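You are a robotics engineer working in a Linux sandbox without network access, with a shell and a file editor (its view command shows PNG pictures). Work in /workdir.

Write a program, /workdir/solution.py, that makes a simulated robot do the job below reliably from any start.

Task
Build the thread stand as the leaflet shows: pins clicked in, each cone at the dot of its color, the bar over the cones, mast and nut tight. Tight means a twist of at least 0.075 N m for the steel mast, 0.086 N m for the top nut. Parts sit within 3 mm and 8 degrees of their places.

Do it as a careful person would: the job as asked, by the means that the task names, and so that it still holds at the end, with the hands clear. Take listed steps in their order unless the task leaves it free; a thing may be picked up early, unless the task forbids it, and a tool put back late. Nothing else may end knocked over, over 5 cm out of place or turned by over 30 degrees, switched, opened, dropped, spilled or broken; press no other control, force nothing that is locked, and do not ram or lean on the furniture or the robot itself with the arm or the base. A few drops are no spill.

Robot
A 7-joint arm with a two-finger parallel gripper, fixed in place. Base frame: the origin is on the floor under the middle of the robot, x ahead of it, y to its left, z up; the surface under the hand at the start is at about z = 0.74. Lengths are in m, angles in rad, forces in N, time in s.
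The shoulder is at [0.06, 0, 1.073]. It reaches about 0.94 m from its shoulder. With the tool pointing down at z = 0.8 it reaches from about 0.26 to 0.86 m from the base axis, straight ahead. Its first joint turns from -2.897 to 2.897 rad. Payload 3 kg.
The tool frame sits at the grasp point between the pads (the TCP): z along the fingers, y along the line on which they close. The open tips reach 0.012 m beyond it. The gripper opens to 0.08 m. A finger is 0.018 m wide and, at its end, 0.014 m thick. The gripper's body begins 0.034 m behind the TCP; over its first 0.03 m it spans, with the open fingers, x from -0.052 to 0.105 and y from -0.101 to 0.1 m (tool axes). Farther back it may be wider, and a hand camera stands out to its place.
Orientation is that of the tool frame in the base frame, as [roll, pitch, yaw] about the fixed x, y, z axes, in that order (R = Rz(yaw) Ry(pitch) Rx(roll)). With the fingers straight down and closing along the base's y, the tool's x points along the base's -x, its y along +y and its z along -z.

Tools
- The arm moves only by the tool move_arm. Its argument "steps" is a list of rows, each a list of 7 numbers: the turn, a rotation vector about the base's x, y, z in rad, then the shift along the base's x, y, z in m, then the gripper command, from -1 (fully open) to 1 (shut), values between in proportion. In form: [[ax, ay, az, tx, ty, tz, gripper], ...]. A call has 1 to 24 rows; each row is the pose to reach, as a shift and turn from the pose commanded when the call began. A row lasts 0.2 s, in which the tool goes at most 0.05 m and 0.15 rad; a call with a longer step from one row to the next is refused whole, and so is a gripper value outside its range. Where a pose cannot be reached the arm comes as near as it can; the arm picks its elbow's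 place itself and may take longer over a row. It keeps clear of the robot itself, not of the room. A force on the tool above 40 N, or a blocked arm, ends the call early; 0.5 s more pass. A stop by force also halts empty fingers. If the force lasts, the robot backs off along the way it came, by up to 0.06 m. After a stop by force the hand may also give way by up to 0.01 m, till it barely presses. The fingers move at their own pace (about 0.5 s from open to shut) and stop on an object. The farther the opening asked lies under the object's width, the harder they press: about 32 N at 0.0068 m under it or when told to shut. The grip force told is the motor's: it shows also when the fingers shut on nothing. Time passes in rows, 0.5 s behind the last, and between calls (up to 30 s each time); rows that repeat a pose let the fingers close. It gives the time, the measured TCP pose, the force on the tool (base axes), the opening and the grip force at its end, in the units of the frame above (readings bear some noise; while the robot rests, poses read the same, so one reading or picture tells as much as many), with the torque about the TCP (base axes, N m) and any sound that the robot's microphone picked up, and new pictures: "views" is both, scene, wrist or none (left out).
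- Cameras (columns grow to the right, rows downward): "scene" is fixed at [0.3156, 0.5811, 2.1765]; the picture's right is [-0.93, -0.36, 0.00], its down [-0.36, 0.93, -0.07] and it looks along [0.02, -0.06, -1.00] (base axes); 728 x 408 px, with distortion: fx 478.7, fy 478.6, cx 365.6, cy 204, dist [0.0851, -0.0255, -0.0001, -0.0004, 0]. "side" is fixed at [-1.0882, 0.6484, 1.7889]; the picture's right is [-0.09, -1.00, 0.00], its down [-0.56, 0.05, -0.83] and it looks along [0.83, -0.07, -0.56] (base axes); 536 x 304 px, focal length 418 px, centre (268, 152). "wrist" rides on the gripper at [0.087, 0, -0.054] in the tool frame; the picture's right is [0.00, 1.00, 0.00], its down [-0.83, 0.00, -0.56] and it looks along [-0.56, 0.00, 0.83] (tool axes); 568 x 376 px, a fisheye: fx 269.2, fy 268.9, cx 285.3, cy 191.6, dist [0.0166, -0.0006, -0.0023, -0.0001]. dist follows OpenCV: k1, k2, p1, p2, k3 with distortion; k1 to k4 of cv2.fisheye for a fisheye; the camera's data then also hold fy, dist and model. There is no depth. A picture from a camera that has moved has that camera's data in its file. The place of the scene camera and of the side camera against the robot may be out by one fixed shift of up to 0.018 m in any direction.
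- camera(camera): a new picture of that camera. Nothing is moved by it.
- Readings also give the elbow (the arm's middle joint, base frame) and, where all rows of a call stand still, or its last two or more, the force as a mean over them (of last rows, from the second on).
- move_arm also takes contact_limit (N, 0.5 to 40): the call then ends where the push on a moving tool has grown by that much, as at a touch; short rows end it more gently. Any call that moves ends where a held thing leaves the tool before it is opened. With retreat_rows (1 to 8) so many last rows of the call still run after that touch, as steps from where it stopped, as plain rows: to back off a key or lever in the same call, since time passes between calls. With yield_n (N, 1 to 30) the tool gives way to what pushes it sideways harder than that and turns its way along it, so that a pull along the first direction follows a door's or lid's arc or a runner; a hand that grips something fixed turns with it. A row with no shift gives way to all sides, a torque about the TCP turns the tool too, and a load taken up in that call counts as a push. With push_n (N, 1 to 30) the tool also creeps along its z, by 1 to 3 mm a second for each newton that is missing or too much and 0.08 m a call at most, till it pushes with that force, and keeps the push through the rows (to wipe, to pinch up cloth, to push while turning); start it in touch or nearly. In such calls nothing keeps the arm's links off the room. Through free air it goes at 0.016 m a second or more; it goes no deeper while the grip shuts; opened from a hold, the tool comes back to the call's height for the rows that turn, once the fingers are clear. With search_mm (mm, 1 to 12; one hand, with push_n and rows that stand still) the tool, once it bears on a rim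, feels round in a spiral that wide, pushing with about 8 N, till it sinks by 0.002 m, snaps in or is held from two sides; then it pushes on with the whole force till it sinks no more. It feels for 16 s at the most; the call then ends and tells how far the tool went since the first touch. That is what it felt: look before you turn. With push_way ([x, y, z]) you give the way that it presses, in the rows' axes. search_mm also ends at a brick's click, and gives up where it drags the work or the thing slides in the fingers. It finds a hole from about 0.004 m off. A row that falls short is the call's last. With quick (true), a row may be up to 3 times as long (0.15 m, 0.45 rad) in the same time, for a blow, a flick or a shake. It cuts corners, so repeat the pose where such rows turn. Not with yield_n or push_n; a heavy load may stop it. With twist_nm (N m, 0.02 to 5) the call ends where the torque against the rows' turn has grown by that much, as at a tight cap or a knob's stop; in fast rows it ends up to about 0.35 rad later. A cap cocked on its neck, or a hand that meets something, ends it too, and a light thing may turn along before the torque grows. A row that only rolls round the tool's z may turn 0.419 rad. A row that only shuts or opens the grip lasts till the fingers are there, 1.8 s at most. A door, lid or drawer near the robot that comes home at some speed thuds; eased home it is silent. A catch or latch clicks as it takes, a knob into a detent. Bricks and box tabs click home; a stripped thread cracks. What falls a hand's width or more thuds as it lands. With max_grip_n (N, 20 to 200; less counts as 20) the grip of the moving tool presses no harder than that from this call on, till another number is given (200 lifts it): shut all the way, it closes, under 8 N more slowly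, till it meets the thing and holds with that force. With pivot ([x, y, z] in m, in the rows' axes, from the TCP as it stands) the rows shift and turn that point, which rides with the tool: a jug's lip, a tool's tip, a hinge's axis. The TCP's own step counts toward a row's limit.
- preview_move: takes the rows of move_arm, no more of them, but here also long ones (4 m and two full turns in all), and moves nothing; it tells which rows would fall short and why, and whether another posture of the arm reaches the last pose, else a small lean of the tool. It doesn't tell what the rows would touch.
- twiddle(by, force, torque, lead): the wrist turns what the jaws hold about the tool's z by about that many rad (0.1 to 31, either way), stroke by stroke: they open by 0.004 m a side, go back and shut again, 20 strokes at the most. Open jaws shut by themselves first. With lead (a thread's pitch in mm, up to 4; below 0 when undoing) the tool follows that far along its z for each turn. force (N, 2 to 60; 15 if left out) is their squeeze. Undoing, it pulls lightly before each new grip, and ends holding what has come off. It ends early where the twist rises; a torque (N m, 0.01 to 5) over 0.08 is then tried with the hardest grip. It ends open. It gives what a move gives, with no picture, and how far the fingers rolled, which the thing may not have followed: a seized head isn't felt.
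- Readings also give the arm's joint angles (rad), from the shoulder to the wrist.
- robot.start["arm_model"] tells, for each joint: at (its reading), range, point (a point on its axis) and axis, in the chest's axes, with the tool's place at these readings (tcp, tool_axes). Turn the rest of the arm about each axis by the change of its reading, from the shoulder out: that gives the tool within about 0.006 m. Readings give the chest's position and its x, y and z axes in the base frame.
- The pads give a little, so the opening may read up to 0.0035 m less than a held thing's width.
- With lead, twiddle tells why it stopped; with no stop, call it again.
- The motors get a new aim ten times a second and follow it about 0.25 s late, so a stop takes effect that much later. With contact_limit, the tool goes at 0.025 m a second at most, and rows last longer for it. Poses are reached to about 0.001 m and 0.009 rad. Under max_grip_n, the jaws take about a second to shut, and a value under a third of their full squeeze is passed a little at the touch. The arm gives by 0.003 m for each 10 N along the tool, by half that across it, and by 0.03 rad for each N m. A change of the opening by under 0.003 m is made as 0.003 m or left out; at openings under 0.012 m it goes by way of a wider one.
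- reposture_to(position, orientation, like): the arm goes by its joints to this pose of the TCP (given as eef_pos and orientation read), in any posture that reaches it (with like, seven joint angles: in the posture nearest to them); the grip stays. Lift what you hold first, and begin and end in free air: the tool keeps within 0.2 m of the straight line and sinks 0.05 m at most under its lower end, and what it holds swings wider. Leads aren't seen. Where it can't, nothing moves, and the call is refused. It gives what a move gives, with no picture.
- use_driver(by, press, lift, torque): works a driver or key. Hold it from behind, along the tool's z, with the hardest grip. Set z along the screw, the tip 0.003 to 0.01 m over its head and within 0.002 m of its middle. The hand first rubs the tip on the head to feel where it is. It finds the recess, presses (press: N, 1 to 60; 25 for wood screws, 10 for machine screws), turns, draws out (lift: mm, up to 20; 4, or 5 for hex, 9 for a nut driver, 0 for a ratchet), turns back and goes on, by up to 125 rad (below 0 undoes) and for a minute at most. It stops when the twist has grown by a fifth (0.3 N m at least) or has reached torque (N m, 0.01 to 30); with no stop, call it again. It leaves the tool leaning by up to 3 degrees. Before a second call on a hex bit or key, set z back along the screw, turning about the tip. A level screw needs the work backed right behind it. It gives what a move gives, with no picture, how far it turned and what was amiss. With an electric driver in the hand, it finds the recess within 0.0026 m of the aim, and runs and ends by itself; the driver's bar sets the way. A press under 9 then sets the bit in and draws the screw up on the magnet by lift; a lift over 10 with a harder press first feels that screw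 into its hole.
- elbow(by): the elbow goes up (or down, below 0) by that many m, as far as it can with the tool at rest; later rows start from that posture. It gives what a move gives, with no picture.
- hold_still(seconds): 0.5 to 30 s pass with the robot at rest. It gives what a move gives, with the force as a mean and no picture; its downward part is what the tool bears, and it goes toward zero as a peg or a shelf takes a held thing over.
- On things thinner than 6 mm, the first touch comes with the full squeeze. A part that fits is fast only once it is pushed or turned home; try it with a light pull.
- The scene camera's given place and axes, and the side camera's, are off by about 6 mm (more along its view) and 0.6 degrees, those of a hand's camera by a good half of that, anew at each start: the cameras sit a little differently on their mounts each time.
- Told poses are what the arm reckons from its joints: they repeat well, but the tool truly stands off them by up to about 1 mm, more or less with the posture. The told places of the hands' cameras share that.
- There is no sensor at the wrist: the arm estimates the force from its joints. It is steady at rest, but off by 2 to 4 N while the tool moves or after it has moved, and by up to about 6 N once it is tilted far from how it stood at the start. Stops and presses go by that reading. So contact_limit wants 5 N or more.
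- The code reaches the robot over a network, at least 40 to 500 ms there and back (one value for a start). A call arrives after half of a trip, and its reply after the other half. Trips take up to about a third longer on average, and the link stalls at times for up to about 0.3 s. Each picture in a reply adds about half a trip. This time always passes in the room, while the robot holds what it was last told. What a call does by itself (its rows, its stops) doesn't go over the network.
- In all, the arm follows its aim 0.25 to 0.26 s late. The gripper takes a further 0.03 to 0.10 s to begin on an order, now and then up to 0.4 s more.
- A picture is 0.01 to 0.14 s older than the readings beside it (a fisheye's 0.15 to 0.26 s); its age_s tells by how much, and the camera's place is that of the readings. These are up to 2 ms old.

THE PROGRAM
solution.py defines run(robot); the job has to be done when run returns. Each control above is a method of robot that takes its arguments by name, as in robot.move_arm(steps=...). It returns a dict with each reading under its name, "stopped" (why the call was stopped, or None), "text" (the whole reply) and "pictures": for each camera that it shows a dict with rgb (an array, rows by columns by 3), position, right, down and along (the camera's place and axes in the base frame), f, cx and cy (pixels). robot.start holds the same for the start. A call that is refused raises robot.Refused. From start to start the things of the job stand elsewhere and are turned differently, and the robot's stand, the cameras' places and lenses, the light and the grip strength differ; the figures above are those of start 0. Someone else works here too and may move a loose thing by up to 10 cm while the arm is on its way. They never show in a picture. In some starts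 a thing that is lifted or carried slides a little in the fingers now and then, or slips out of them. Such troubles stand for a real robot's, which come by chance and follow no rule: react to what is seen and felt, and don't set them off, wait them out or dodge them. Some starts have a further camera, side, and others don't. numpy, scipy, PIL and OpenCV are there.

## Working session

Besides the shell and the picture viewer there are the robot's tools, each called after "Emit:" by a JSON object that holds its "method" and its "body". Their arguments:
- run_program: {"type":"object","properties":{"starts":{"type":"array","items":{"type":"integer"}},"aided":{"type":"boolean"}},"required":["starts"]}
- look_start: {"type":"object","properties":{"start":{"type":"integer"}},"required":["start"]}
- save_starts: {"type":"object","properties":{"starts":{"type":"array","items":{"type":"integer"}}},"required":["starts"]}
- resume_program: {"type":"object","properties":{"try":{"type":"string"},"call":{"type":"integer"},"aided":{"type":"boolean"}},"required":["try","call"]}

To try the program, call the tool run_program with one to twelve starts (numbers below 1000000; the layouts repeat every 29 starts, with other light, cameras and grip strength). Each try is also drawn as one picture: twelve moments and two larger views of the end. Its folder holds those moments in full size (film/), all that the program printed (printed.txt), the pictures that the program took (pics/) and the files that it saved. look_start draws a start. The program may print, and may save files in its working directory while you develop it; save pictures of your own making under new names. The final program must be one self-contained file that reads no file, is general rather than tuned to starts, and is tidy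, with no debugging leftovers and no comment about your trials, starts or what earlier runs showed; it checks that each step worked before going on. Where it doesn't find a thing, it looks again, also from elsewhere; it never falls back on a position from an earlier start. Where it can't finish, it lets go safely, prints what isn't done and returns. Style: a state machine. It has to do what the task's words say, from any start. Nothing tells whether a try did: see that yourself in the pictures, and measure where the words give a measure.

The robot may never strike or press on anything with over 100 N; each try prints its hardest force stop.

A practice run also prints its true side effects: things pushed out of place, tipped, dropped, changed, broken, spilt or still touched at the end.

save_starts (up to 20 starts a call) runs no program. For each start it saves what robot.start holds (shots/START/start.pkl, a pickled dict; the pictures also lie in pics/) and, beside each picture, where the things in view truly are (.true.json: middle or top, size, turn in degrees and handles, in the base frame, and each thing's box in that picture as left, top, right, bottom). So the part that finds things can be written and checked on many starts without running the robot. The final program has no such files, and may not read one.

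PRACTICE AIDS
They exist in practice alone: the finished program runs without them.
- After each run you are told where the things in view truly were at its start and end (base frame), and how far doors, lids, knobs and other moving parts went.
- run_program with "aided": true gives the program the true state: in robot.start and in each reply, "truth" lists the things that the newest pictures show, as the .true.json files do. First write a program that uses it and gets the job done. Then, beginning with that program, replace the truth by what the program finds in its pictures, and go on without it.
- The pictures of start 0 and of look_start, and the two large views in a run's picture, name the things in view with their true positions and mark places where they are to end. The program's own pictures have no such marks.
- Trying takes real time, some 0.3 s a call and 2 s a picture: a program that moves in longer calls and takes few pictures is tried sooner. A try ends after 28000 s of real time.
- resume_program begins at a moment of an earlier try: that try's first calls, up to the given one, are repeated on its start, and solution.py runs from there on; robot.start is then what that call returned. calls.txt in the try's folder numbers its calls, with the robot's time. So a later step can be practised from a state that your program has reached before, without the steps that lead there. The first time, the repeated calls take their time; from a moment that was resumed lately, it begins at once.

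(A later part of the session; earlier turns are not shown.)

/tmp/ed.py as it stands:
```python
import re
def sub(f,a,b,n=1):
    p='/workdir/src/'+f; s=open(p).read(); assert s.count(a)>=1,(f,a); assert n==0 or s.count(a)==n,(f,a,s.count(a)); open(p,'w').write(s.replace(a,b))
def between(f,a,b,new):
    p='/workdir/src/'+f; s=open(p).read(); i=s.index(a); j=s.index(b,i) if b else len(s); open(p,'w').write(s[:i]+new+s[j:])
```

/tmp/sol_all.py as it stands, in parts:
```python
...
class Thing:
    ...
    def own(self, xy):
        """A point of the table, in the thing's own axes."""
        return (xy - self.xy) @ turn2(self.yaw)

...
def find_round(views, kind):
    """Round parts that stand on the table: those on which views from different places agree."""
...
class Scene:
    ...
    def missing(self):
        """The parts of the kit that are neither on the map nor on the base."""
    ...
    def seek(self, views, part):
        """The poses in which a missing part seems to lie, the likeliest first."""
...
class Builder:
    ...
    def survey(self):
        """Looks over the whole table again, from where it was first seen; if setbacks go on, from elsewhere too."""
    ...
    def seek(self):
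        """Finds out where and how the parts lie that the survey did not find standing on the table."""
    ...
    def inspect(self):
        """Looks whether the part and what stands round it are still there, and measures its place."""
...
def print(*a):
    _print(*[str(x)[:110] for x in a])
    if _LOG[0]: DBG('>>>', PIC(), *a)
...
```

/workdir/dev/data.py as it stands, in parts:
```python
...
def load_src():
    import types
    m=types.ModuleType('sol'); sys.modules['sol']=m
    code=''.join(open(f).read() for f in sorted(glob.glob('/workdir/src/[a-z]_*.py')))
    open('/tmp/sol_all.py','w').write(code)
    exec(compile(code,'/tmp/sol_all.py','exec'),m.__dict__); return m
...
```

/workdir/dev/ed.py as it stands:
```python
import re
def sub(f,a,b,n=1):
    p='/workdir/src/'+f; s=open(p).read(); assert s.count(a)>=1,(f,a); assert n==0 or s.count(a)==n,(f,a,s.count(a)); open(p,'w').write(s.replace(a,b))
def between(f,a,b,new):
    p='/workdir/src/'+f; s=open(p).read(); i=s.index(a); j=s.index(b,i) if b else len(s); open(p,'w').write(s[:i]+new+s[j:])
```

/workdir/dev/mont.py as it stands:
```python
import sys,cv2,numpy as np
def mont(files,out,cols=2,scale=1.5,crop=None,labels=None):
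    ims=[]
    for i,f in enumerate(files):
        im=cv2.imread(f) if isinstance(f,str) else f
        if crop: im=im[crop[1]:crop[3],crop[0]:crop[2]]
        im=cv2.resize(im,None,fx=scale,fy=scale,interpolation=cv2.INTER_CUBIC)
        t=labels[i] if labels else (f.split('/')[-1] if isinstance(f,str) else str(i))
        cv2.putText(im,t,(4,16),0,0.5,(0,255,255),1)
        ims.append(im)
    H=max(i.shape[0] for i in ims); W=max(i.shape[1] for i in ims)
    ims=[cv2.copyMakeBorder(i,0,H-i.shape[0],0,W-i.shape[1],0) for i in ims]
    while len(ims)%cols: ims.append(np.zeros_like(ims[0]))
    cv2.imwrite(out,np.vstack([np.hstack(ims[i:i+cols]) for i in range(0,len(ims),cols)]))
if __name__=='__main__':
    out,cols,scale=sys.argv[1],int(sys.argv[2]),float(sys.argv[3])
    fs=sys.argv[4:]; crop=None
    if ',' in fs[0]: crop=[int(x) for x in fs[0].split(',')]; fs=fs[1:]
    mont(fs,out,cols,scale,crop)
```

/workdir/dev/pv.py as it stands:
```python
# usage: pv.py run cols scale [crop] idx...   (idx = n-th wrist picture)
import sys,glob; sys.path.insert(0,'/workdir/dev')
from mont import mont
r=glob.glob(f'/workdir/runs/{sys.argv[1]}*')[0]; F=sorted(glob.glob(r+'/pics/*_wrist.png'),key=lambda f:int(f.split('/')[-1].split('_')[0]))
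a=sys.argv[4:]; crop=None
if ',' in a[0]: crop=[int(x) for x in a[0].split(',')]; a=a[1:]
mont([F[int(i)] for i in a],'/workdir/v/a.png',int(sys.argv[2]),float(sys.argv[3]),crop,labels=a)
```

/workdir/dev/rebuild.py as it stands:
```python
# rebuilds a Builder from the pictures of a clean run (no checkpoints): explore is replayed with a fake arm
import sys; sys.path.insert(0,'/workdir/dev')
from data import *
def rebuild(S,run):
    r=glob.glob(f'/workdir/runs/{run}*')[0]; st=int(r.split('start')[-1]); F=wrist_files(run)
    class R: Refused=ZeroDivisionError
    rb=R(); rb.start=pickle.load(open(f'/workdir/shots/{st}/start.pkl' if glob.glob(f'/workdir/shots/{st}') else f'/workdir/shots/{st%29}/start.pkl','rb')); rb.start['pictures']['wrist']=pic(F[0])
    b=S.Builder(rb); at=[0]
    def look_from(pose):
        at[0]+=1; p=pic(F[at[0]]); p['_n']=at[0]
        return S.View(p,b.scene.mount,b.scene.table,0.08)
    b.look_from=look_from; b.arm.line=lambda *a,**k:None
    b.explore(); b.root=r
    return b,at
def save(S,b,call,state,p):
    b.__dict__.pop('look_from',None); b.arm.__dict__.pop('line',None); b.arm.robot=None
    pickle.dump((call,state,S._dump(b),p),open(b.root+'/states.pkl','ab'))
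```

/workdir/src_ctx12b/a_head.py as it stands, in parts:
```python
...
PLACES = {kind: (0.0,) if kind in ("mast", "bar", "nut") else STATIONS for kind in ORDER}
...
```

View /workdir/v/a.png

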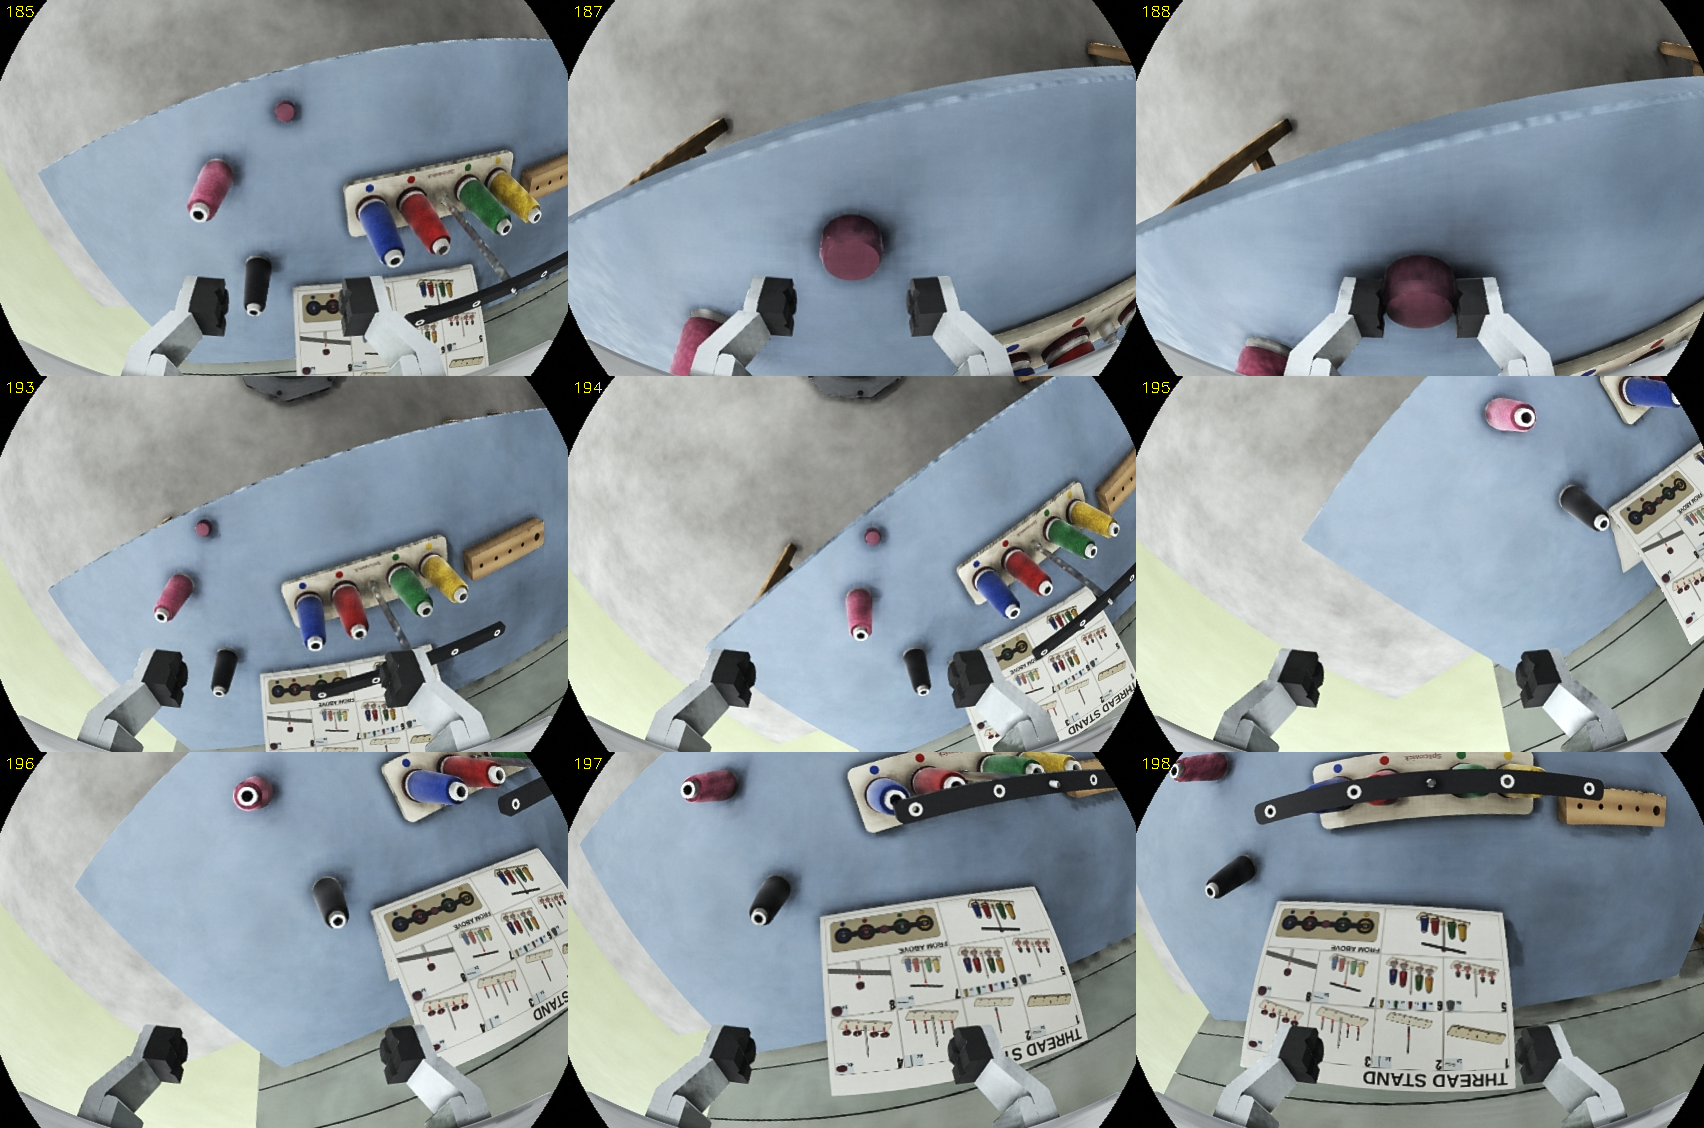

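```bash
cd /workdir && cat runs/065_start417/printed.txt; grep -n "def find_round" -B75 -A45 src/c_find.py; sed -n 420,800p src/h_build.py
```

```text
inspect: a holder is no longer where it was
pick: the cone slipped out of the fingers
carry: the nut slipped out of the fingers
seek: no free way for the arm
Not done: 1 x nut
                    if ease < 0.3 and self.plan_relay(thing, then, ease + 0.1):
                        return True
        return False

    def plan_relay(self, thing, then, to_beat):
        """Plans to set the thing down at a spot where it is easier to take in the scene as it is then."""
        kind, others, later = thing.kind, self.scene.obstacles(but=thing), then.obstacles(but=thing)
        picks = self.pick_grips(thing, others, thorough=True)
        ease = best_of(picks)[0]
        if kind == "bar" or ease < to_beat + 0.1:
            return False
        ends = [self.place_grips(kind, x, then) for x in then.open_places(kind) if thing in then.candidates(kind, x)]
        if max(best_of(places)[0] for places in ends) < to_beat + 0.2:
            return False
        spots = [spot for spot in self.scene.free_spots(thing) if 0.52 < self.planner.polar(spot.xy)[0] < 0.76]
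        for spot in spots[:120:3]:
            merit, job = self.match(thing, None, picks, self.pick_grips(spot, others))
            if merit > 0.5 * ease:
                grips = self.pick_grips(spot, later)
                onward = max(self.match(thing, None, grips, places)[0] for places in ends)
                if onward > max(to_beat + 0.1, self.FAIR) and best_of(grips)[0] > 0.6:
                    self.job = job
                    CHOSEN(self, merit)
                    return True
        return False

    def plan_slide(self, moved, moves, opening, longest, outcome, least):
        """Plans the one of a thing's straight moves (poses of the hand, ways) whose outcome is best and over least."""
        others, best = self.scene.obstacles(but=moved), (least, None)
        options = ((starts, spot) for starts, ways in moves for spot in self.scene.slides(moved, ways, longest))
        for starts, spot in options:
            stroke = self.planner.stroke(starts, (spot.middle - moved.middle)[:2], spot.top, others, opening)
            if stroke:
                best = best_of([best, (outcome(spot), stroke)])
            if best[0] > 0.75:
                break
        if best[1]:
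            self.job = Job(moved, None, *best[1])
            CHOSEN(self, -best[0])
        return bool(best[1])

    def plan_clearing(self, thing, ease):
        """Plans to set a neighbour aside if that makes room for the hand; a spare cone by a little, and once."""
        scene = self.scene
        for other in scene.loose:
            shifted = any(np.linalg.norm(other.xy - xy) < 0.015 for xy in self.spares_shifted)
            near = other is not thing and np.linalg.norm(other.xy - thing.middle[:2]) < 0.25
            if shifted or not near or other.lean or other.kind not in SIGHT_HEIGHT:
                continue
            rest = [standing for standing in scene.things(but=thing) if standing is not other]

            def outcome(*spot):
                return best_of(self.pick_grips(thing, cloud([*rest, *spot])))[0]

            moves = [(ranked(self.pick_grips(other, scene.obstacles(but=other))), circle(16))]
            if outcome() > ease + 0.2 and self.plan_slide(other, moves, HANDLING[other.kind].opening,
                                                          0.12 if scene.wanted(other) else 0.03, outcome, ease + 0.15):
                if not scene.wanted(other):
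                    self.spares_shifted.append(self.job.place.position[:2])
                return True
        return False

    @staticmethod
    def drags(thing):
        """Where the fingertips could press on the thing, and the ways they could then move it."""
        if np.sin(thing.lean) > 0.7:
            *centre, radius = balls(thing)[len(balls(thing)) // 2]
            crest = lift([centre[:2]], min(centre[2] + radius, thing.top))
            along, across = (heading(thing.yaw + turn + np.array([0.0, np.pi])) for turn in (0.0, np.pi / 2))
            rolls = [(crest - radius * lift(0.5 * way, 0.13), [way]) for way in across if thing.kind not in RODS]
            return [(crest, along)] + rolls
        if thing.kind == "pad":
            rings = ((0.008, 8), (0.015, 8), (0.019, 16), (0.022, 24))
            return [(thing.ring(HEIGHT["pad"], radius, count), circle(16)) for radius, count in rings]
        return [([thing.middle + HEIGHT[thing.kind] / 2 * UP], circle(16))] if thing.kind in ("bar", "nut") else []

    def plan_drag(self, thing, ease):
        """Plans to slide or roll a part with the fingertips to where it is easier to take.

        If no single stroke frees a part that is hemmed in, it is worked toward the open stroke by stroke.
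        """
        def outcome(spot):
            now, then = (max(self.planner.polar(part.xy)[0], self.FAR) for part in (thing, spot))
            return best_of(self.pick_grips(spot, others))[0] + 10 * (now - then)

        def leeway(spot):
            return self.planner.leeway(spot.middle[:2], others)

        others, longest = self.scene.obstacles(but=thing), 0.24 if thing.lean else 0.12
        all_round = Planner.YAWS + np.radians(3.7) * self.setbacks      # other ones after each setback
        yaws = thing.yaw + (np.array([-np.pi, np.pi]) / 2 if thing.kind in RODS else all_round)
        moves = []
        for points, ways in self.drags(thing):
            moves.append((self.planner.touches(points, yaws, others), ways))
            if self.plan_slide(thing, moves[-1:], DRAG_OPENING, longest, outcome, ease + 0.2):
                return True
        least = leeway(thing) * (1.35 - 0.08 * self.setbacks)   # in the end, a step back may lead out of a dead end
        return not ease and self.setbacks > 1 and self.plan_slide(thing, moves, DRAG_OPENING, longest, leeway, least)

    # ---- states: fetching a part

    def drag(self):
        """Puts the fingertips on a flat part and slides it along."""
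        arm, thing, start, end = self.arm, self.job.thing, self.job.pick, self.job.place
        arm.opening = DRAG_OPENING
        view = self.look_from(self.viewpoint(thing.middle, start, self.LOOK_HEIGHT, 0.3))
        self.scene.check(view)
        arm.raise_elbow()
        self.scene.loose.remove(thing)
        view = self.look_from(self.planner.within_reach(start.at_height(start.position[2] + 0.028)))
        if not self.still_there(view, thing):
            raise Setback(f"the {thing.kind} is no longer where it was")
        heights = start.position[2] + np.array([0.018, 0.01])
        arm.steer(np.zeros(3), start.position[:2], start.axes, heights, contact_limit=7)
        for _ in range(3):
            arm.shift(start.position[2] - 0.012 - arm.position[2], step=0.002, contact_limit=5)
            DBG('  touch', (arm.position - start.position) * 1e3, arm.reply['ft_force'], arm.reply['stopped'])
            if arm.position[2] < start.position[2] + 0.003:
                break
        arm.shift(-0.002, rest=1)
        DBG('  press', (arm.position - start.position) * 1e3, arm.reply['ft_force'])
        if thing.kind == "pad" and thing.top > PLATE:       # the hand has to follow it down from what it lies on
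            arm.line(arm.aim + end.position - start.position, step=0.002, push_n=6, push_way=[0, 0, -1])
        else:
            arm.line(arm.aim + end.position - start.position, step=0.005, contact_limit=20)
        DBG('  dragged', (arm.position - end.position) * 1e3, arm.reply['stopped'], arm.reply['ft_force'], PIC())
        arm.shift(0.03, step=0.01)
        self.setbacks += 1
        return State.RECOVER

    def inspect(self):
        """Looks whether the part and what stands round it are still there, and measures its place."""
        thing, grip = self.job.thing, self.job.pick
        self.arm.opening = HANDLING[thing.kind].opening
        is_rod = thing.kind in RODS
        point = lift(thing.xy, thing.foot + np.mean(RODS[thing.kind]) if is_rod else thing.top)
        if is_rod:
            stance, z = replace(grip, tilt=max(grip.tilt, -0.1)), point[2] + 0.16
            poses = [self.viewpoint(point, stance, z, 0.45 - min(stance.tilt, 0.1), aside) for aside in (0.09, -0.09)]
        else:
            poses = [self.viewpoint(point, grip, self.LOOK_HEIGHT, 0.3)]
        views = [self.look_from(pose) for pose in poses]
        self.scene.check(views[-1])
        self.arm.raise_elbow()
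        if is_rod:
            xy, evidence = find_rod(views, thing)
            DBG('  rod', round(evidence, 2))
            xy = xy if evidence > 0.35 else None
        elif thing.kind == "bar":
            bar = fit_rigid(thing, bar_marks(views[0], thing, 0.008))
            xy = bar and bar.xy
            if bar:
                self.job.pick = replace(grip, yaw=grip.yaw + wrap(bar.yaw - thing.yaw))
                thing.yaw = bar.yaw
        else:
            slant = 0.55 - 0.12 * (self.setbacks % 3)
            xy = measure_round(self.look_from(self.viewpoint(point, grip, thing.top + 0.06, slant)), thing)
        if xy is None:
            raise Setback(f"the {thing.kind} is no longer where it was")
        DBG('  seen', (xy - thing.xy) * 1e3)
        self.job.pick = replace(self.job.pick, position=grip.position + lift(xy - thing.xy, 0.0))
        thing.xy = xy
        return State.PICK

    def still_there(self, view, thing):
        """A last glance from just above the part."""
        if thing.kind == "bar":
            return bool(bar_marks(view, thing, 0.003))
        if thing.kind in RODS or thing.lean:
            return True
        if thing.kind in DISCS:
            redness = view.sample(lift(thing.xy + (RADIUS[thing.kind] - 0.006) * circle(12), thing.top))[:, 2]
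            DBG('  redness', np.nanmin(redness), np.isfinite(redness).sum())
            return (redness < 0.3).sum() <= 1
        rim = lift(thing.xy + 0.014 * circle(8), thing.top)
        return not view.project(rim)[1].all() or measure_round(view, thing, 0.004) is not None

    def pick(self):
        """Comes down round the part, shuts the jaws on it and lifts it clear."""
        arm, thing, grip = self.arm, self.job.thing, self.job.pick
        handling, depth = HANDLING[thing.kind], grip.position[2]
        above = max(thing.top + 0.024, depth + 0.02)
        arm.opening = self.opening(thing, grip.yaw)
        there = self.still_there(self.look_from(self.planner.within_reach(grip.at_height(above))), thing)
        self.scene.loose.remove(thing)
        DBG('  there', there, PIC())
        if not there and self.setbacks < 2:
            raise Setback(f"the {thing.kind} is no longer where it was")
        heights = [above - 0.007, (above + depth) / 2 - 0.003, depth + 0.003, depth]
        arm.steer(np.zeros(3), grip.position[:2], grip.axes, heights, contact_limit=7)
        DBG('  at', (arm.position - grip.position) * 1e3, SWIVEL(self))
        if np.linalg.norm(arm.position - grip.position) > 0.0025:
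            raise Setback(f"the fingers did not get round the {thing.kind}")
        arm.set_jaws(handling.squeeze)
        arm.set_jaws(handling.squeeze, rest=14 if thing.kind == "pad" else 0, views="wrist")
        DBG('  grip', arm.width, arm.reply['grasp_force'], PIC())
        widest = 2 * RADIUS[thing.kind] if thing.lean else handling.width
        if not handling.width - 0.004 < arm.width < widest + 0.004 or not arm.feels_grip():
            self.vain_grips.append(thing.middle)
            raise Setback(f"the jaws did not get hold of the {thing.kind}")
        self.load = Load.of(thing, arm.position, arm.axes)
        if thing.foot == IN_HOLE:
            return State.PRESS_HOME
        self.felt = felt_pixels(self.view(), thing) if thing.kind == "pad" and not thing.lean else None
        for _ in range(2):
            stopped = arm.shift(depth + 0.036 - arm.position[2], step=0.006, contact_limit=20)
            self.check_hold()
            if not stopped:
                return State.SET_DOWN if self.job.station is None else State.CARRY
        self.let_go()
        raise Setback(f"the {thing.kind} did not come up")

    def upright(self, xy, z, yaw):
        """The pose at which the load hangs upright, with its underside over xy at the height z."""
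        return self.load.pose(Thing(self.load.kind, xy, yaw, z))

    def hover(self, xy, z, yaw):
        return self.look_from(self.planner.within_reach(self.upright(xy, z, yaw)))

    def carry(self):
        """Takes the part over its place, looks where the base is now and how the part sits in the hand."""
        scene, job = self.scene, self.job
        low = HANDLING[self.load.kind].entry + 0.03
        view = self.hover(scene.base.at(job.station), low, job.place.yaw)
        if not job.thing.lean and not scene.track_base(view):
            grip = Pose(self.arm.position, job.place.yaw, self.arm.pose.tilt)
            poses = self.viewpoints(lift(scene.base.at(job.station), PLATE), scene.landmarks(), grip,
                                    max(grip.position[2], 1.02), scene.obstacles())
            if not any(scene.track_base(self.look_from(pose)) for pose in poses[:7:3]):
                raise Setback("the base is no longer where it was")
            view = self.hover(scene.base.at(job.station), low, job.place.yaw)
        DBG('  arrive', PIC(), self.arm.width)
        self.arm.raise_elbow()
        if self.load.kind == "pad": DBG('  felt', self.felt.sum(), (view.redness()[self.felt] < 0.25).sum())
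        if self.load.kind == "pad" and (view.redness()[self.felt] < 0.25).sum() > 50 and self.setbacks < 3:
            print("carry: the pad has slid in the fingers, and is put back to be taken anew")
            self.setbacks += 1
            return State.SET_DOWN
        return State.FIT

    # ---- states: fitting it

    @property
    def foot(self):
        """Where the underside of the load is."""
        return self.arm.position + self.arm.axes @ self.load.foot

    def lower(self, z):
        """Lowers the load's underside to z, or till it bears on something; mere rubbing does not stop it."""
        for _ in range(5):
            before = self.foot[2]
            stopped = self.arm.shift(z - before, step=0.003, rest=1, contact_limit=6)
            self.check_hold()
            if not stopped or before - self.foot[2] < 0.0015 or self.foot[2] < z + 0.002:
                break

    def press(self, force, rows, **options):
        self.arm.line(rest=rows, push_n=force, push_way=[0, 0, -1], **options)
        self.check_hold()

    def approach(self, xy, axes, entry, goal):
        """Lowers the load at xy, well aimed by the time it gets to the entry, on to the goal or till it bears."""
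        heights = entry + np.array([0.020, 0.013, 0.008, 0.005, 0.0025])
        self.arm.sounds = ""
        self.arm.steer(self.load.foot, xy, axes, heights, contact_limit=7)
        self.check_hold()
        DBG('  over', (self.foot - lift(xy, entry)) * 1e3, SWIVEL(self))
        self.lower(goal)
        DBG('  lowered', (self.foot - lift(xy, entry)) * 1e3, self.arm.sounds)

    def tap_round(self, xy):
        """Taps the load down at places round xy till it sinks. A pin with play would follow a rubbing search."""
        landed = self.foot[2]
        for offset in np.r_[0.002 * circle(6), 0.004 * circle(12)]:
            self.arm.shift(landed + 0.006 - self.foot[2], step=0.005)
            self.arm.steer(self.load.foot, xy + offset, self.arm.axes, [landed + 0.003], contact_limit=7)
            self.lower(landed - 0.007)
            DBG('  search tap', offset * 1e3, (self.foot - lift(xy, landed)) * 1e3)
            if self.foot[2] < landed - 0.004:
                return True
        return False

    def put_on(self, xy, axes, entry, goal):
        """Lowers the load onto the pin or into the hole at xy, and feels for it if need be. Did it go in?

        A part that has slid down in the fingers bears too early, so the height alone doesn't tell.
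        """
        self.approach(xy, axes, entry, goal)
        found = self.foot[2] < entry - 0.0025 or self.arm.clicked()
        if not found and self.load.kind == "pin" and self.foot[2] > entry + 0.002:
            self.press(30, 7)
            found = self.arm.clicked()
            DBG('  search press', (self.foot - lift(xy, entry)) * 1e3, self.arm.sounds)
        if not found and self.load.kind != "pad":
            if self.load.kind in ("holder", "cone"):
                found = self.tap_round(xy)
            else:
                self.press(8, 3, search_mm=6 if self.load.retries else 4)
                found = "sank" in (self.arm.reply["stopped"] or "") or self.arm.clicked()
                DBG('  search', (self.foot - lift(xy, entry)) * 1e3, self.arm.sounds, (self.arm.reply['stopped'] or '')[17:50])
            self.lower(goal)
        return found or self.foot[2] < entry - 0.0025

    def let_go(self):
        opening, self.load = HANDLING[self.load.kind].opening, None
        self.arm.set_jaws(opening)
        self.arm.aim_at_reading()

    def fit(self):
        """Brings the part down to its seat or onto its thread."""
        kind, place = self.load.kind, self.job.place
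        handling = HANDLING[kind]
        yaw = place.yaw
        if kind == "bar":
            yaw += wrap(2 * (self.scene.base.yaw - yaw)) / 2
        goal = handling.release - (0.003 if handling.release == handling.seat else 0.0)
        xy = self.scene.base.at(self.job.station)
        if not self.put_on(xy, self.upright(xy, goal, yaw).axes, handling.entry, goal):
            raise Setback(f"the {kind} did not find its place")
        if kind == "pin":
            self.click_in()
        elif kind in THREAD_PITCH:
            self.start_thread()
        elif kind != "pad" and self.foot[2] > (handling.entry + handling.release) / 2:
            raise Setback(f"the {kind} got stuck on its way down")
        return self.leave_on_base()

    def leave_on_base(self):
        self.scene.put_on_base(self.load.kind, self.job.station)
        self.let_go()
        self.arm.withdraw()
        return State.TIGHTEN if self.scene.slack else State.VERIFY

    def press_home(self):
        """Sets a pin upright that was found standing loose in its hole, and clicks it in."""
        pose = self.upright(self.job.thing.xy, self.foot[2], self.job.place.yaw)
        self.arm.sounds = ""
        self.arm.steer(self.load.foot, self.job.thing.xy, pose.axes, [self.foot[2]] * 2)
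        self.click_in()
        return self.leave_on_base()

    def click_in(self):
        for force in (25, 30, 30):
            self.press(force, 7)
            DBG('  press', force, self.arm.sounds, (self.foot[2] - HANDLING['pin'].seat) * 1e3)
            if self.arm.clicked():
                return
        raise Setback("the pin did not click in")

    def start_thread(self):
        """Gives the part a quarter turn, unless it is a mast that was picked up lying and is held by its middle."""
        self.screwed = 0.0
        if not self.job.thing.lean:
            self.arm.turn_about(self.foot[:2], -np.pi / 2, push_n=5, push_way=[0, 0, -1])
            self.check_hold()
            DBG('  quarter', (self.foot[2] - HANDLING[self.load.kind].seat) * 1e3, self.arm.reply['stopped'])

    def push_down(self):
        """Pushes a pad that is caught on the tip of its pin down, with a fingertip on either side of the pin."""
        station, tip = self.scene.caught_pad(self.views), HANDLING["pad"].entry
        grips = self.place_grips("pad", station, self.scene)
        poses = ranked((merit / (0.1 + abs(pose.tilt)), pose) for merit, pose in grips)
        if not poses:
            raise Setback("the hand has no room to push the pad down")
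        self.arm.opening = 0.018
        self.travel(self.planner.within_reach(poses[0].at_height(tip + 0.05)))
        self.arm.steer(np.zeros(3), poses[0].position[:2], poses[0].axes, [tip + 0.04, tip + 0.034], contact_limit=7)
        for _ in range(3):
            stopped = self.arm.shift(tip - 0.005 - self.arm.position[2], step=0.003, contact_limit=8)
            DBG('  push down', (self.arm.position[2] - tip) * 1e3, self.arm.reply['ft_force'], stopped)
            if not stopped:
                break
        self.setbacks += 1
        return State.RECOVER

    def reach_round(self, kind, xy, yaw, z):
        """Brings the open hand down round the mast or a part that is on it."""
        self.arm.opening = HANDLING[kind].opening
        self.travel(self.planner.within_reach(Pose(lift(xy, self.scene.seated("nut", 0.0).top + 0.04), yaw)))
        if self.arm.steer(np.zeros(3), xy, pointing(yaw), z + np.array([0.03, 0.02, 0.008, 0.0]), contact_limit=7):
            raise Setback(f"the fingers did not get round the {kind}")
```

```bash
cd /workdir && cat > /tmp/c417.py <<'E'
import sys,time; sys.path.insert(0,'/workdir/dev')
from rebuild import *
S=load_src()
b,at=rebuild(S,'065_start417')
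print(at,[ (t.kind,t.xy.round(3).tolist()) for t in b.scene.kit])
b.scene.fitted=[('mast',0.0)]+[(k,x) for k in ('pin','pad','holder','cone') for x in S.STATIONS]+[('bar',0.0)]
at[0]=188; print(b.survey()); print(at)
print([ (t.kind,t.xy.round(3).tolist()) for t in b.scene.loose])
print([ (t.kind,t.xy.round(3).tolist()) for t in b.scene.missing()])
print(S.find_round(b.views,'nut'))
print(b.seek()); print(at)
print([ (t.kind,t.xy.round(3).tolist(),t.lean) for t in b.scene.loose])
E
time python3 /tmp/c417.py
```

```text
mount [ 0.52 -3.86  3.31] [ 0.11  0.05 -0.06] views 20 az [ -3.9  109.55]
survey c0/p0 base(0.558,0.408,-47) rack(0.351,0.663,138) leaf(0.761,0.484,304) bar(0.441,0.304,136) pin(0.418,0.603,z0.746) pin(0.386,0.632,z0.746) pin(0.355,0.659,z0.746) pin(0.324,0.687,z0.746) mast(0.285,0.722,z0.746) cone(0.710,0.243) cone(0.714,0.078) cone(0.856,0.219) cone(0.792,0.283) cone(0.655,0.145) cone(0.790,0.116) pad(0.323,0.559) pad(0.206,0.658) pad(0.194,0.489) pad(0.465,0.776) hold(0.532,0.580) hold(0.595,0.229) hold(0.328,0.444) hold(0.548,0.696) hold(0.788,0.403) nut(0.579,0.119)
[20] [('bar', [0.441, 0.304]), ('pin', [0.418, 0.603]), ('pin', [0.386, 0.632]), ('pin', [0.355, 0.659]), ('pin', [0.324, 0.687]), ('mast', [0.285, 0.722]), ('cone', [0.71, 0.243]), ('cone', [0.714, 0.078]), ('cone', [0.856, 0.219]), ('cone', [0.792, 0.283]), ('cone', [0.655, 0.145]), ('cone', [0.79, 0.116]), ('pad', [0.323, 0.559]), ('pad', [0.206, 0.658]), ('pad', [0.194, 0.489]), ('pad', [0.465, 0.776]), ('holder', [0.532, 0.58]), ('holder', [0.595, 0.229]), ('holder', [0.328, 0.444]), ('holder', [0.548, 0.696]), ('holder', [0.788, 0.403]), ('nut', [0.579, 0.119])]
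survey c0/p0 base(0.558,0.408,-47) rack(0.351,0.663,138) leaf(0.761,0.484,304) cone(0.714,0.078) cone(0.856,0.219) nut(0.585,0.087)
State.SEEK
[208]
[('cone', [0.714, 0.078]), ('cone', [0.856, 0.219]), ('nut', [0.585, 0.087])]
[('holder', [0.548, 0.696])]
[Thing(kind='nut', xy=array([0.59, 0.09]), yaw=0.0, foot=0.74, colour=None, lean=0.0, origin=None)]
  refit 0.4142 ([0.586, 0.0862, 0.7498], ([-34.24,  12.1 ]))
  seek holder [((0.34), [0.501, 0.419, 0.765]), ((0.33), [0.487, 0.428, 0.772]), ((0.31), [0.429, 0.479, 0.767])]
  refit 0.2809 ([0.4862, 0.4273, 0.7645], ([34.17, 86.11]))
  close c0/p0
  refit 0.3248 ([0.4275, 0.4879, 0.7667], ([146.16,  99.02]))
  close c0/p0
  refit 0.281 ([0.5578, 0.3561, 0.766], ([18.25, 98.35]))
  close c0/p0
State.CHOOSE
[224]
[('cone', [0.714, 0.078], 0.0), ('cone', [0.856, 0.219], 0.0), ('nut', [0.585, 0.087], 0.0), ('holder', [0.441, 0.479], np.float64(1.7278759594743862))]
real	1m43.121s
user	1m39.092s
sys	0m5.851s
```

```bash
cd /workdir && nproc && cat > /tmp/kit.py <<'E'
import sys,time,io,contextlib,os
os.environ['OMP_NUM_THREADS']='1'
sys.path.insert(0,'/workdir/dev')
from rebuild import *
from collections import Counter
S=load_src()
r=sys.argv[1]
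with contextlib.redirect_stdout(io.StringIO()):
    b,at=rebuild(S,r)
c=Counter(t.kind for t in b.scene.kit)
odd={k:n for k,n in c.items() if n!=(6 if k=='cone' else len(S.PLACES[k]))}
print(r,len(c),odd,[(t.kind,b.scene.leaflet.own(t.xy).round(3).tolist()) for t in b.scene.kit if t.kind in odd])
E
time (ls runs | grep -E '^(059|065)_' | timeout 400 xargs -P 4 -n 1 python3 /tmp/kit.py); grep -n "def find_round" -A40 src/*.py | cut -d- -f3- | head -60; grep -n "leaflet" src/a_head.py
```

```text
2
059_start402 7 {} []
059_start403 7 {} []
059_start401 7 {} []
059_start400 7 {} []
059_start405 7 {} []
059_start404 7 {} []
059_start407 7 {} []
059_start406 7 {} []
059_start408 7 {} []
059_start409 7 {} []
065_start411 7 {} []
065_start412 7 {'pad': 3} [('pad', [-0.295, -0.319]), ('pad', [-0.481, -0.384]), ('pad', [-0.387, -0.305])]
065_start410 7 {} []
065_start413 7 {} []
065_start416 7 {} []
065_start415 7 {} []
065_start414 7 {'holder': 5} [('holder', [-0.082, -0.236]), ('holder', [-0.048, -0.304]), ('holder', [-0.181, -0.3]), ('holder', [-0.249, -0.372]), ('holder', [-0.136, -0.501])]
065_start418 7 {} []
065_start417 7 {'holder': 5} [('holder', [-0.208, -0.137]), ('holder', [0.118, -0.28]), ('holder', [-0.209, -0.381]), ('holder', [-0.295, -0.058]), ('holder', [0.082, -0.023])]
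065_start419 7 {} []
src/d_measure.py:48:def find_round(views, kind):
    """Round parts that stand on the table: those on which views from different places agree."""
    z = TABLE + SIGHT_HEIGHT[kind]
    seen = [(index, xy) for index, view in enumerate(views) for xy in sightings(view, kind)
            if faces(view, lift(xy, z))]
    found = []
    while seen:
        places = np.array([xy for _, xy in seen])
        close = np.linalg.norm(places[:, None] - places, axis=-1) < 0.007
        group = close[close.sum(1).argmax()]
        xy = np.median(places[group], 0)
        voters = {index for (index, _), member in zip(seen, group) if member}
        seen = [item for item in seen if np.linalg.norm(item[1] - xy) > 0.012]
        possible = sum(faces(view, lift(xy + 0.036 * circle(8), z)) for view in views)
        spread = np.ptp([views[index].position for index in voters], axis=0).max()
        if len(voters) >= max(2, 0.4 * possible) and spread > 0.08:
            measured = [measure_round(views[index], Thing(kind, xy)) for index in voters]
            measured = np.array([place for place in measured if place is not None]).reshape(-1, 2)
            if len(measured) >= 2 and np.sort(np.linalg.norm(measured - np.median(measured, 0), axis=1))[1] < 0.002:
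                found.append(Thing(kind, np.median(measured, 0)))
    return found


def fit_rigid(thing, marks):
    """The thing, shifted and turned so that its marks (own place, measured place) agree; or None."""
    while len(marks) >= 3:
        own, measured = (np.array(side) for side in zip(*marks))
        a, b = own - own.mean(0), measured - measured.mean(0)
        yaw = np.arctan2((a[:, 0] * b[:, 1] - a[:, 1] * b[:, 0]).sum(), (a * b).sum())
        fitted = Thing(thing.kind, measured.mean(0) - turn2(yaw) @ own.mean(0), yaw, thing.foot)
        errors = np.linalg.norm(fitted.at(*own.T) - measured, axis=1)
        if errors.max() < 0.0015:
            return fitted if np.ptp(own[:, 0]) > 0.1 else None
        marks = [mark for mark, error in zip(marks, errors) if error < errors.max()]
    return None


def base_marks(view, base, reach, holes=STATIONS):
    """The colour dots and the open holes of the plate that the view shows."""
    wanted = [((x, DOT_OFFSET), 0.007, ANY_COLOUR) for x in STATIONS] + [((x, 0.0), 0.0035, BRIGHTNESS) for x in holes]
    marks = [(own, find_spot(view, base.at(*own), PLATE, radius, reach, channels)) for own, radius, channels in wanted]
75:ORDER = ("mast", "pin", "pad", "holder", "cone", "bar", "nut")      # the steps of the leaflet
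real	6m14.751s
user	11m27.534s
sys	0m28.860s
```

```bash
cd /workdir && python3 - <<'E'
import glob,json
F=sorted(glob.glob('runs/065_start411/pics/*_wrist.png'),key=lambda f:int(f.split('/')[-1].split('_')[0]))
print(len(F))
for i,f in enumerate(F):
    j=json.load(open(f[:-4]+'.json'))
    if i>280 and j['position'][2]<0.9: print(i,f.split('/')[-1].split('_')[0],[round(x,3) for x in j['position']],end=' | ')
E
sed -n 800,960p src/h_build.py
```

```text
673
298 698 [0.069, 0.621, 0.893] | 299 700 [0.103, 0.59, 0.894] | 300 702 [0.147, 0.614, 0.893] | 301 704 [0.134, 0.662, 0.893] | 302 706 [0.128, 0.63, 0.894] | 303 712 [0.128, 0.63, 0.856] | 325 753 [0.373, 0.308, 0.898] | 326 754 [0.353, 0.254, 0.862] | 327 760 [0.351, 0.255, 0.83] | 332 779 [0.46, 0.631, 0.886] | 333 785 [0.459, 0.632, 0.854] | 338 803 [0.423, 0.478, 0.881] | 339 809 [0.423, 0.478, 0.85] | 357 883 [0.592, 0.107, 0.886] | 381 924 [0.584, 0.102, 0.886] | 617 1283 [0.696, 0.225, 0.845] | 650 1343 [0.594, 0.103, 0.887] | 656 1369 [0.555, 0.351, 0.881] | 660 1386 [0.252, 0.398, 0.851] | 661 1392 [0.252, 0.398, 0.831] | 667 1411 [0.327, 0.241, 0.889] | 668 1412 [0.308, 0.22, 0.853] | 669 1418 [0.309, 0.22, 0.828] |             raise Setback(f"the fingers did not get round the {kind}")

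    def tighten(self):
        """Screws the part down. It pauses just short of the thread's end, while the bar can still be turned."""
        arm, scene, kind = self.arm, self.scene, self.scene.slack
        xy, z = scene.base.xy, HANDLING[kind].seat + HANDLING[kind].hold_at + 0.0015
        if np.linalg.norm(arm.position - lift(xy, z)) > 0.035 or abs(arm.pose.tilt) > 0.4:
            self.reach_round(kind, xy, self.planner.polar(xy)[1], z)
        for _ in range(3):
            # The hand sags as it turns, so it is aimed anew after every few strokes.
            arm.ease_wrist(*self.planner.roll_range)
            arm.steer(np.zeros(3), xy, pointing(arm.pose.yaw), [z] * 3)
            rolled, twist = arm.twiddle(10, THREAD_PITCH[kind])
            DBG('  twiddle', (arm.position - lift(xy, z)) * 1e3, rolled, arm.reply.get('heard'), arm.reply['stopped'])
            self.screwed += rolled / (2 * np.pi) * THREAD_PITCH[kind] / 1000
            if twist >= TIGHT_ENOUGH:
                scene.slack = None
                break
        arm.set_jaws(HANDLING[kind].opening)
        arm.line(self.planner.ceiling(arm.pose, scene.seated(kind, 0.0).top + 0.035).position, step=0.015)
        arm.turn_about(arm.aim[:2], arm.joints[6] + 0.4)
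        if scene.slack and self.screwed > 3 * THREAD_LENGTH:
            scene.doubt_last()
            raise Setback(f"the {kind} does not come tight")
        if not scene.slack and self.screwed < THREAD_LENGTH / 2:
            scene.doubt_last()
            raise Setback(f"the {kind} jammed before it was down")
        return State.VERIFY

    def look_at_fitted(self, kind, station):
        """A view that shows the part in its place, if need be from another side; None if there is none."""
        scene, part = self.scene, self.scene.seated(kind, station)
        if kind in ("bar", "nut"):
            centre, z = lift(part.xy, 0.90), 1.12
            points = [lift(scene.seated("bar", 0.0).at(x), part.top) for x in STATIONS]
        else:
            centre, z = lift(part.xy, PLATE), self.LOOK_HEIGHT
            points = list(lift(part.xy + 1.3 * RADIUS[kind] * circle(6), part.top if kind != "mast" else 0.85))
        grip = Pose(self.arm.position, self.arm.pose.yaw)
        poses = self.viewpoints(centre, 2 * points + scene.landmarks(), grip, z, scene.obstacles(but_station=station))
        for pose in poses[:7:3]:
            view = self.look_from(pose)
            scene.track_base(view)
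            if scene.sits(view, kind, station) and (kind != "nut" or scene.track_bar(view)):
                return view
        return None

    def verify(self):
        """Looks whether the part last fitted sits where it should."""
        kind, station = self.scene.fitted[-1]
        view = self.look_at_fitted(kind, station)
        if not view:
            self.scene.doubt_last()
            raise Setback(f"the {kind} does not show in its place")
        DBG('  done', PIC(), self.arm.reply['time_s'], 'skew %.1f' % np.degrees(self.scene.skew) if self.scene.skew else '')
        self.setbacks = 0
        self.scene.check(view)
        return State.CHOOSE

    def align(self):
        """Turns the bar on the mast until it is over the cones."""
        arm, scene, bar = self.arm, self.scene, self.scene.seated("bar", 0.0)
        self.alignments += 1
        yaw = self.planner.polar(bar.xy)[1] + 0.8 + scene.skew / 2
        yaw += wrap(2 * (bar.yaw - yaw)) / 2
        self.reach_round("bar", bar.xy - 0.032 * heading(yaw), yaw, bar.foot + HANDLING["bar"].hold_at - 0.002)
        arm.set_jaws(0.0, max_grip_n=20)
        arm.turn_about(bar.xy, -scene.skew)
        arm.line(rest=2)
        arm.set_jaws(HANDLING["bar"].opening, max_grip_n=200)
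        arm.shift(0.04, step=0.015)
        scene.skew = 0.0
        if not self.look_at_fitted("bar", 0.0):
            raise Setback("the bar does not show on the mast")
        DBG('  aligned', PIC(), 'skew %.1f' % np.degrees(scene.skew))
        return State.CHOOSE

    # ---- states: when something has gone wrong

    def set_down(self):
        """Puts the load on its new spot, or back where it came from."""
        thing, rest = self.job.thing, self.job.place if self.job.station is None else self.job.pick
        foot = rest.position + rest.axes @ self.load.foot
        in_rack = thing.foot == IN_RACK
        entry = RACK if in_rack else foot[2]
        self.travel(self.planner.within_reach(rest.at_height(rest.position[2] + entry - foot[2] + 0.03)))
        if in_rack:
            rests = self.put_on(thing.xy, rest.axes, entry, IN_RACK - 0.0005) and self.foot[2] < entry - 0.005
        else:
            self.approach(foot[:2], rest.axes, entry, entry - 0.0005)
            rests = self.foot[2] < entry + 0.02
        if not rests:
            raise Setback(f"the {thing.kind} could not be set down")
        thing.xy, thing.foot = self.foot[:2], TABLE if self.job.station is None else thing.foot
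        self.let_go()
        self.arm.withdraw()
        if thing.lean:
            self.setbacks += 1
        else:
            self.scene.loose.append(thing)
        return State.RECOVER if self.setbacks else State.CHOOSE

    def recover(self):
        """Frees the hand and goes back to looking."""
        if self.load and not self.holding():
            self.load = None
        if self.setbacks > self.MOST_SETBACKS + 3 * bool(self.load):
            return State.FINISH
        if self.load:
            self.rise()
            self.load.retries += 1
            again = self.job.station is not None and self.load.retries % 2 and self.setbacks <= self.MOST_SETBACKS
            return State.CARRY if again else State.SET_DOWN
        if self.job and self.arm.opening < HANDLING[self.job.thing.kind].opening:
            self.arm.set_jaws(HANDLING[self.job.thing.kind].opening)
        self.unwind()
        return State.SURVEY if self.tour else State.EXPLORE

    def finish(self):
        """Lets go of whatever is still held, where it bears on something, and takes the hand clear."""
        if self.load:
            self.lower(TABLE)
            self.let_go()
        self.rise()
        self.arm.opening = 0.08
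        self.travel(self.lookout(self.planner.polar(self.arm.position)[1]))
        return State.END


def run(robot):
    Builder(robot).run()
```

```bash
cd /workdir && python3 - <<'E'
import sys; sys.path.insert(0,'dev')
from ed import sub
import inspect; print(inspect.getsource(sub))
E
grep -n "candidates(\|missed\|missing()" src/*.py
python3 - <<'E'
import glob,json
F=sorted(glob.glob('/workdir/runs/065_start411/pics/*_wrist.png'),key=lambda f:int(f.split('/')[-1].split('_')[0]))
n=[int(f.split('/')[-1].split('_')[0]) for f in F]
for i,f in enumerate(F[:-1]):
    j=json.load(open(f[:-4]+'.json'))
    if 380<i<660 and n[i+1]-n[i]>4: print(i,n[i],[round(x,3) for x in j['position']],end=' | ')
E
```

```text
def sub(f,a,b,n=1):
    p='/workdir/src/'+f; s=open(p).read(); assert s.count(a)>=1,(f,a); assert n==0 or s.count(a)==n,(f,a,s.count(a)); open(p,'w').write(s.replace(a,b))

src/g_scene.py:16:        self.missed = []            # things that a single view failed to show
src/g_scene.py:46:    def candidates(self, kind, station):
src/g_scene.py:56:        return any(thing in self.candidates(thing.kind, x) for x in self.open_places(thing.kind))
src/g_scene.py:149:            is_missing = any(part.kind == kind for part in self.missing())
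src/g_scene.py:349:            disproved = any(np.linalg.norm(thing.xy - other.xy) < 0.012 for other in self.missed)
src/g_scene.py:351:                self.missed.append(thing)
src/h_build.py:242:        for nut in scene.candidates("nut", 0.0) if scene.step == "nut" else ():
src/h_build.py:247:        for part in scene.missing():
src/h_build.py:329:        things = list(dict.fromkeys(thing for x in stations for thing in scene.candidates(kind, x)))
src/h_build.py:335:                for x in stations for thing in scene.candidates(kind, x)}
src/h_build.py:431:        ends = [self.place_grips(kind, x, then) for x in then.open_places(kind) if thing in then.candidates(kind, x)]
381 924 [0.584, 0.102, 0.886] | 406 965 [0.709, 0.254, 0.909] | 440 1015 [0.713, 0.252, 0.909] | 475 1067 [0.714, 0.253, 0.909] | 511 1120 [0.715, 0.253, 0.909] | 545 1172 [0.714, 0.253, 0.909] | 580 1224 [0.714, 0.253, 0.908] | 616 1277 [0.696, 0.225, 0.901] | 617 1283 [0.696, 0.225, 0.845] | 649 1337 [0.594, 0.102, 0.931] | 651 1347 [0.264, 0.49, 1.006] | 655 1362 [0.556, 0.351, 0.925] | 657 1371 [0.442, 0.31, 1.0] | 
```

```bash
cd /workdir && python3 dev/pv.py 065_start411 3 1.0 381 388 403 406 440 580 616 617 649
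```

```text
(no output)
```

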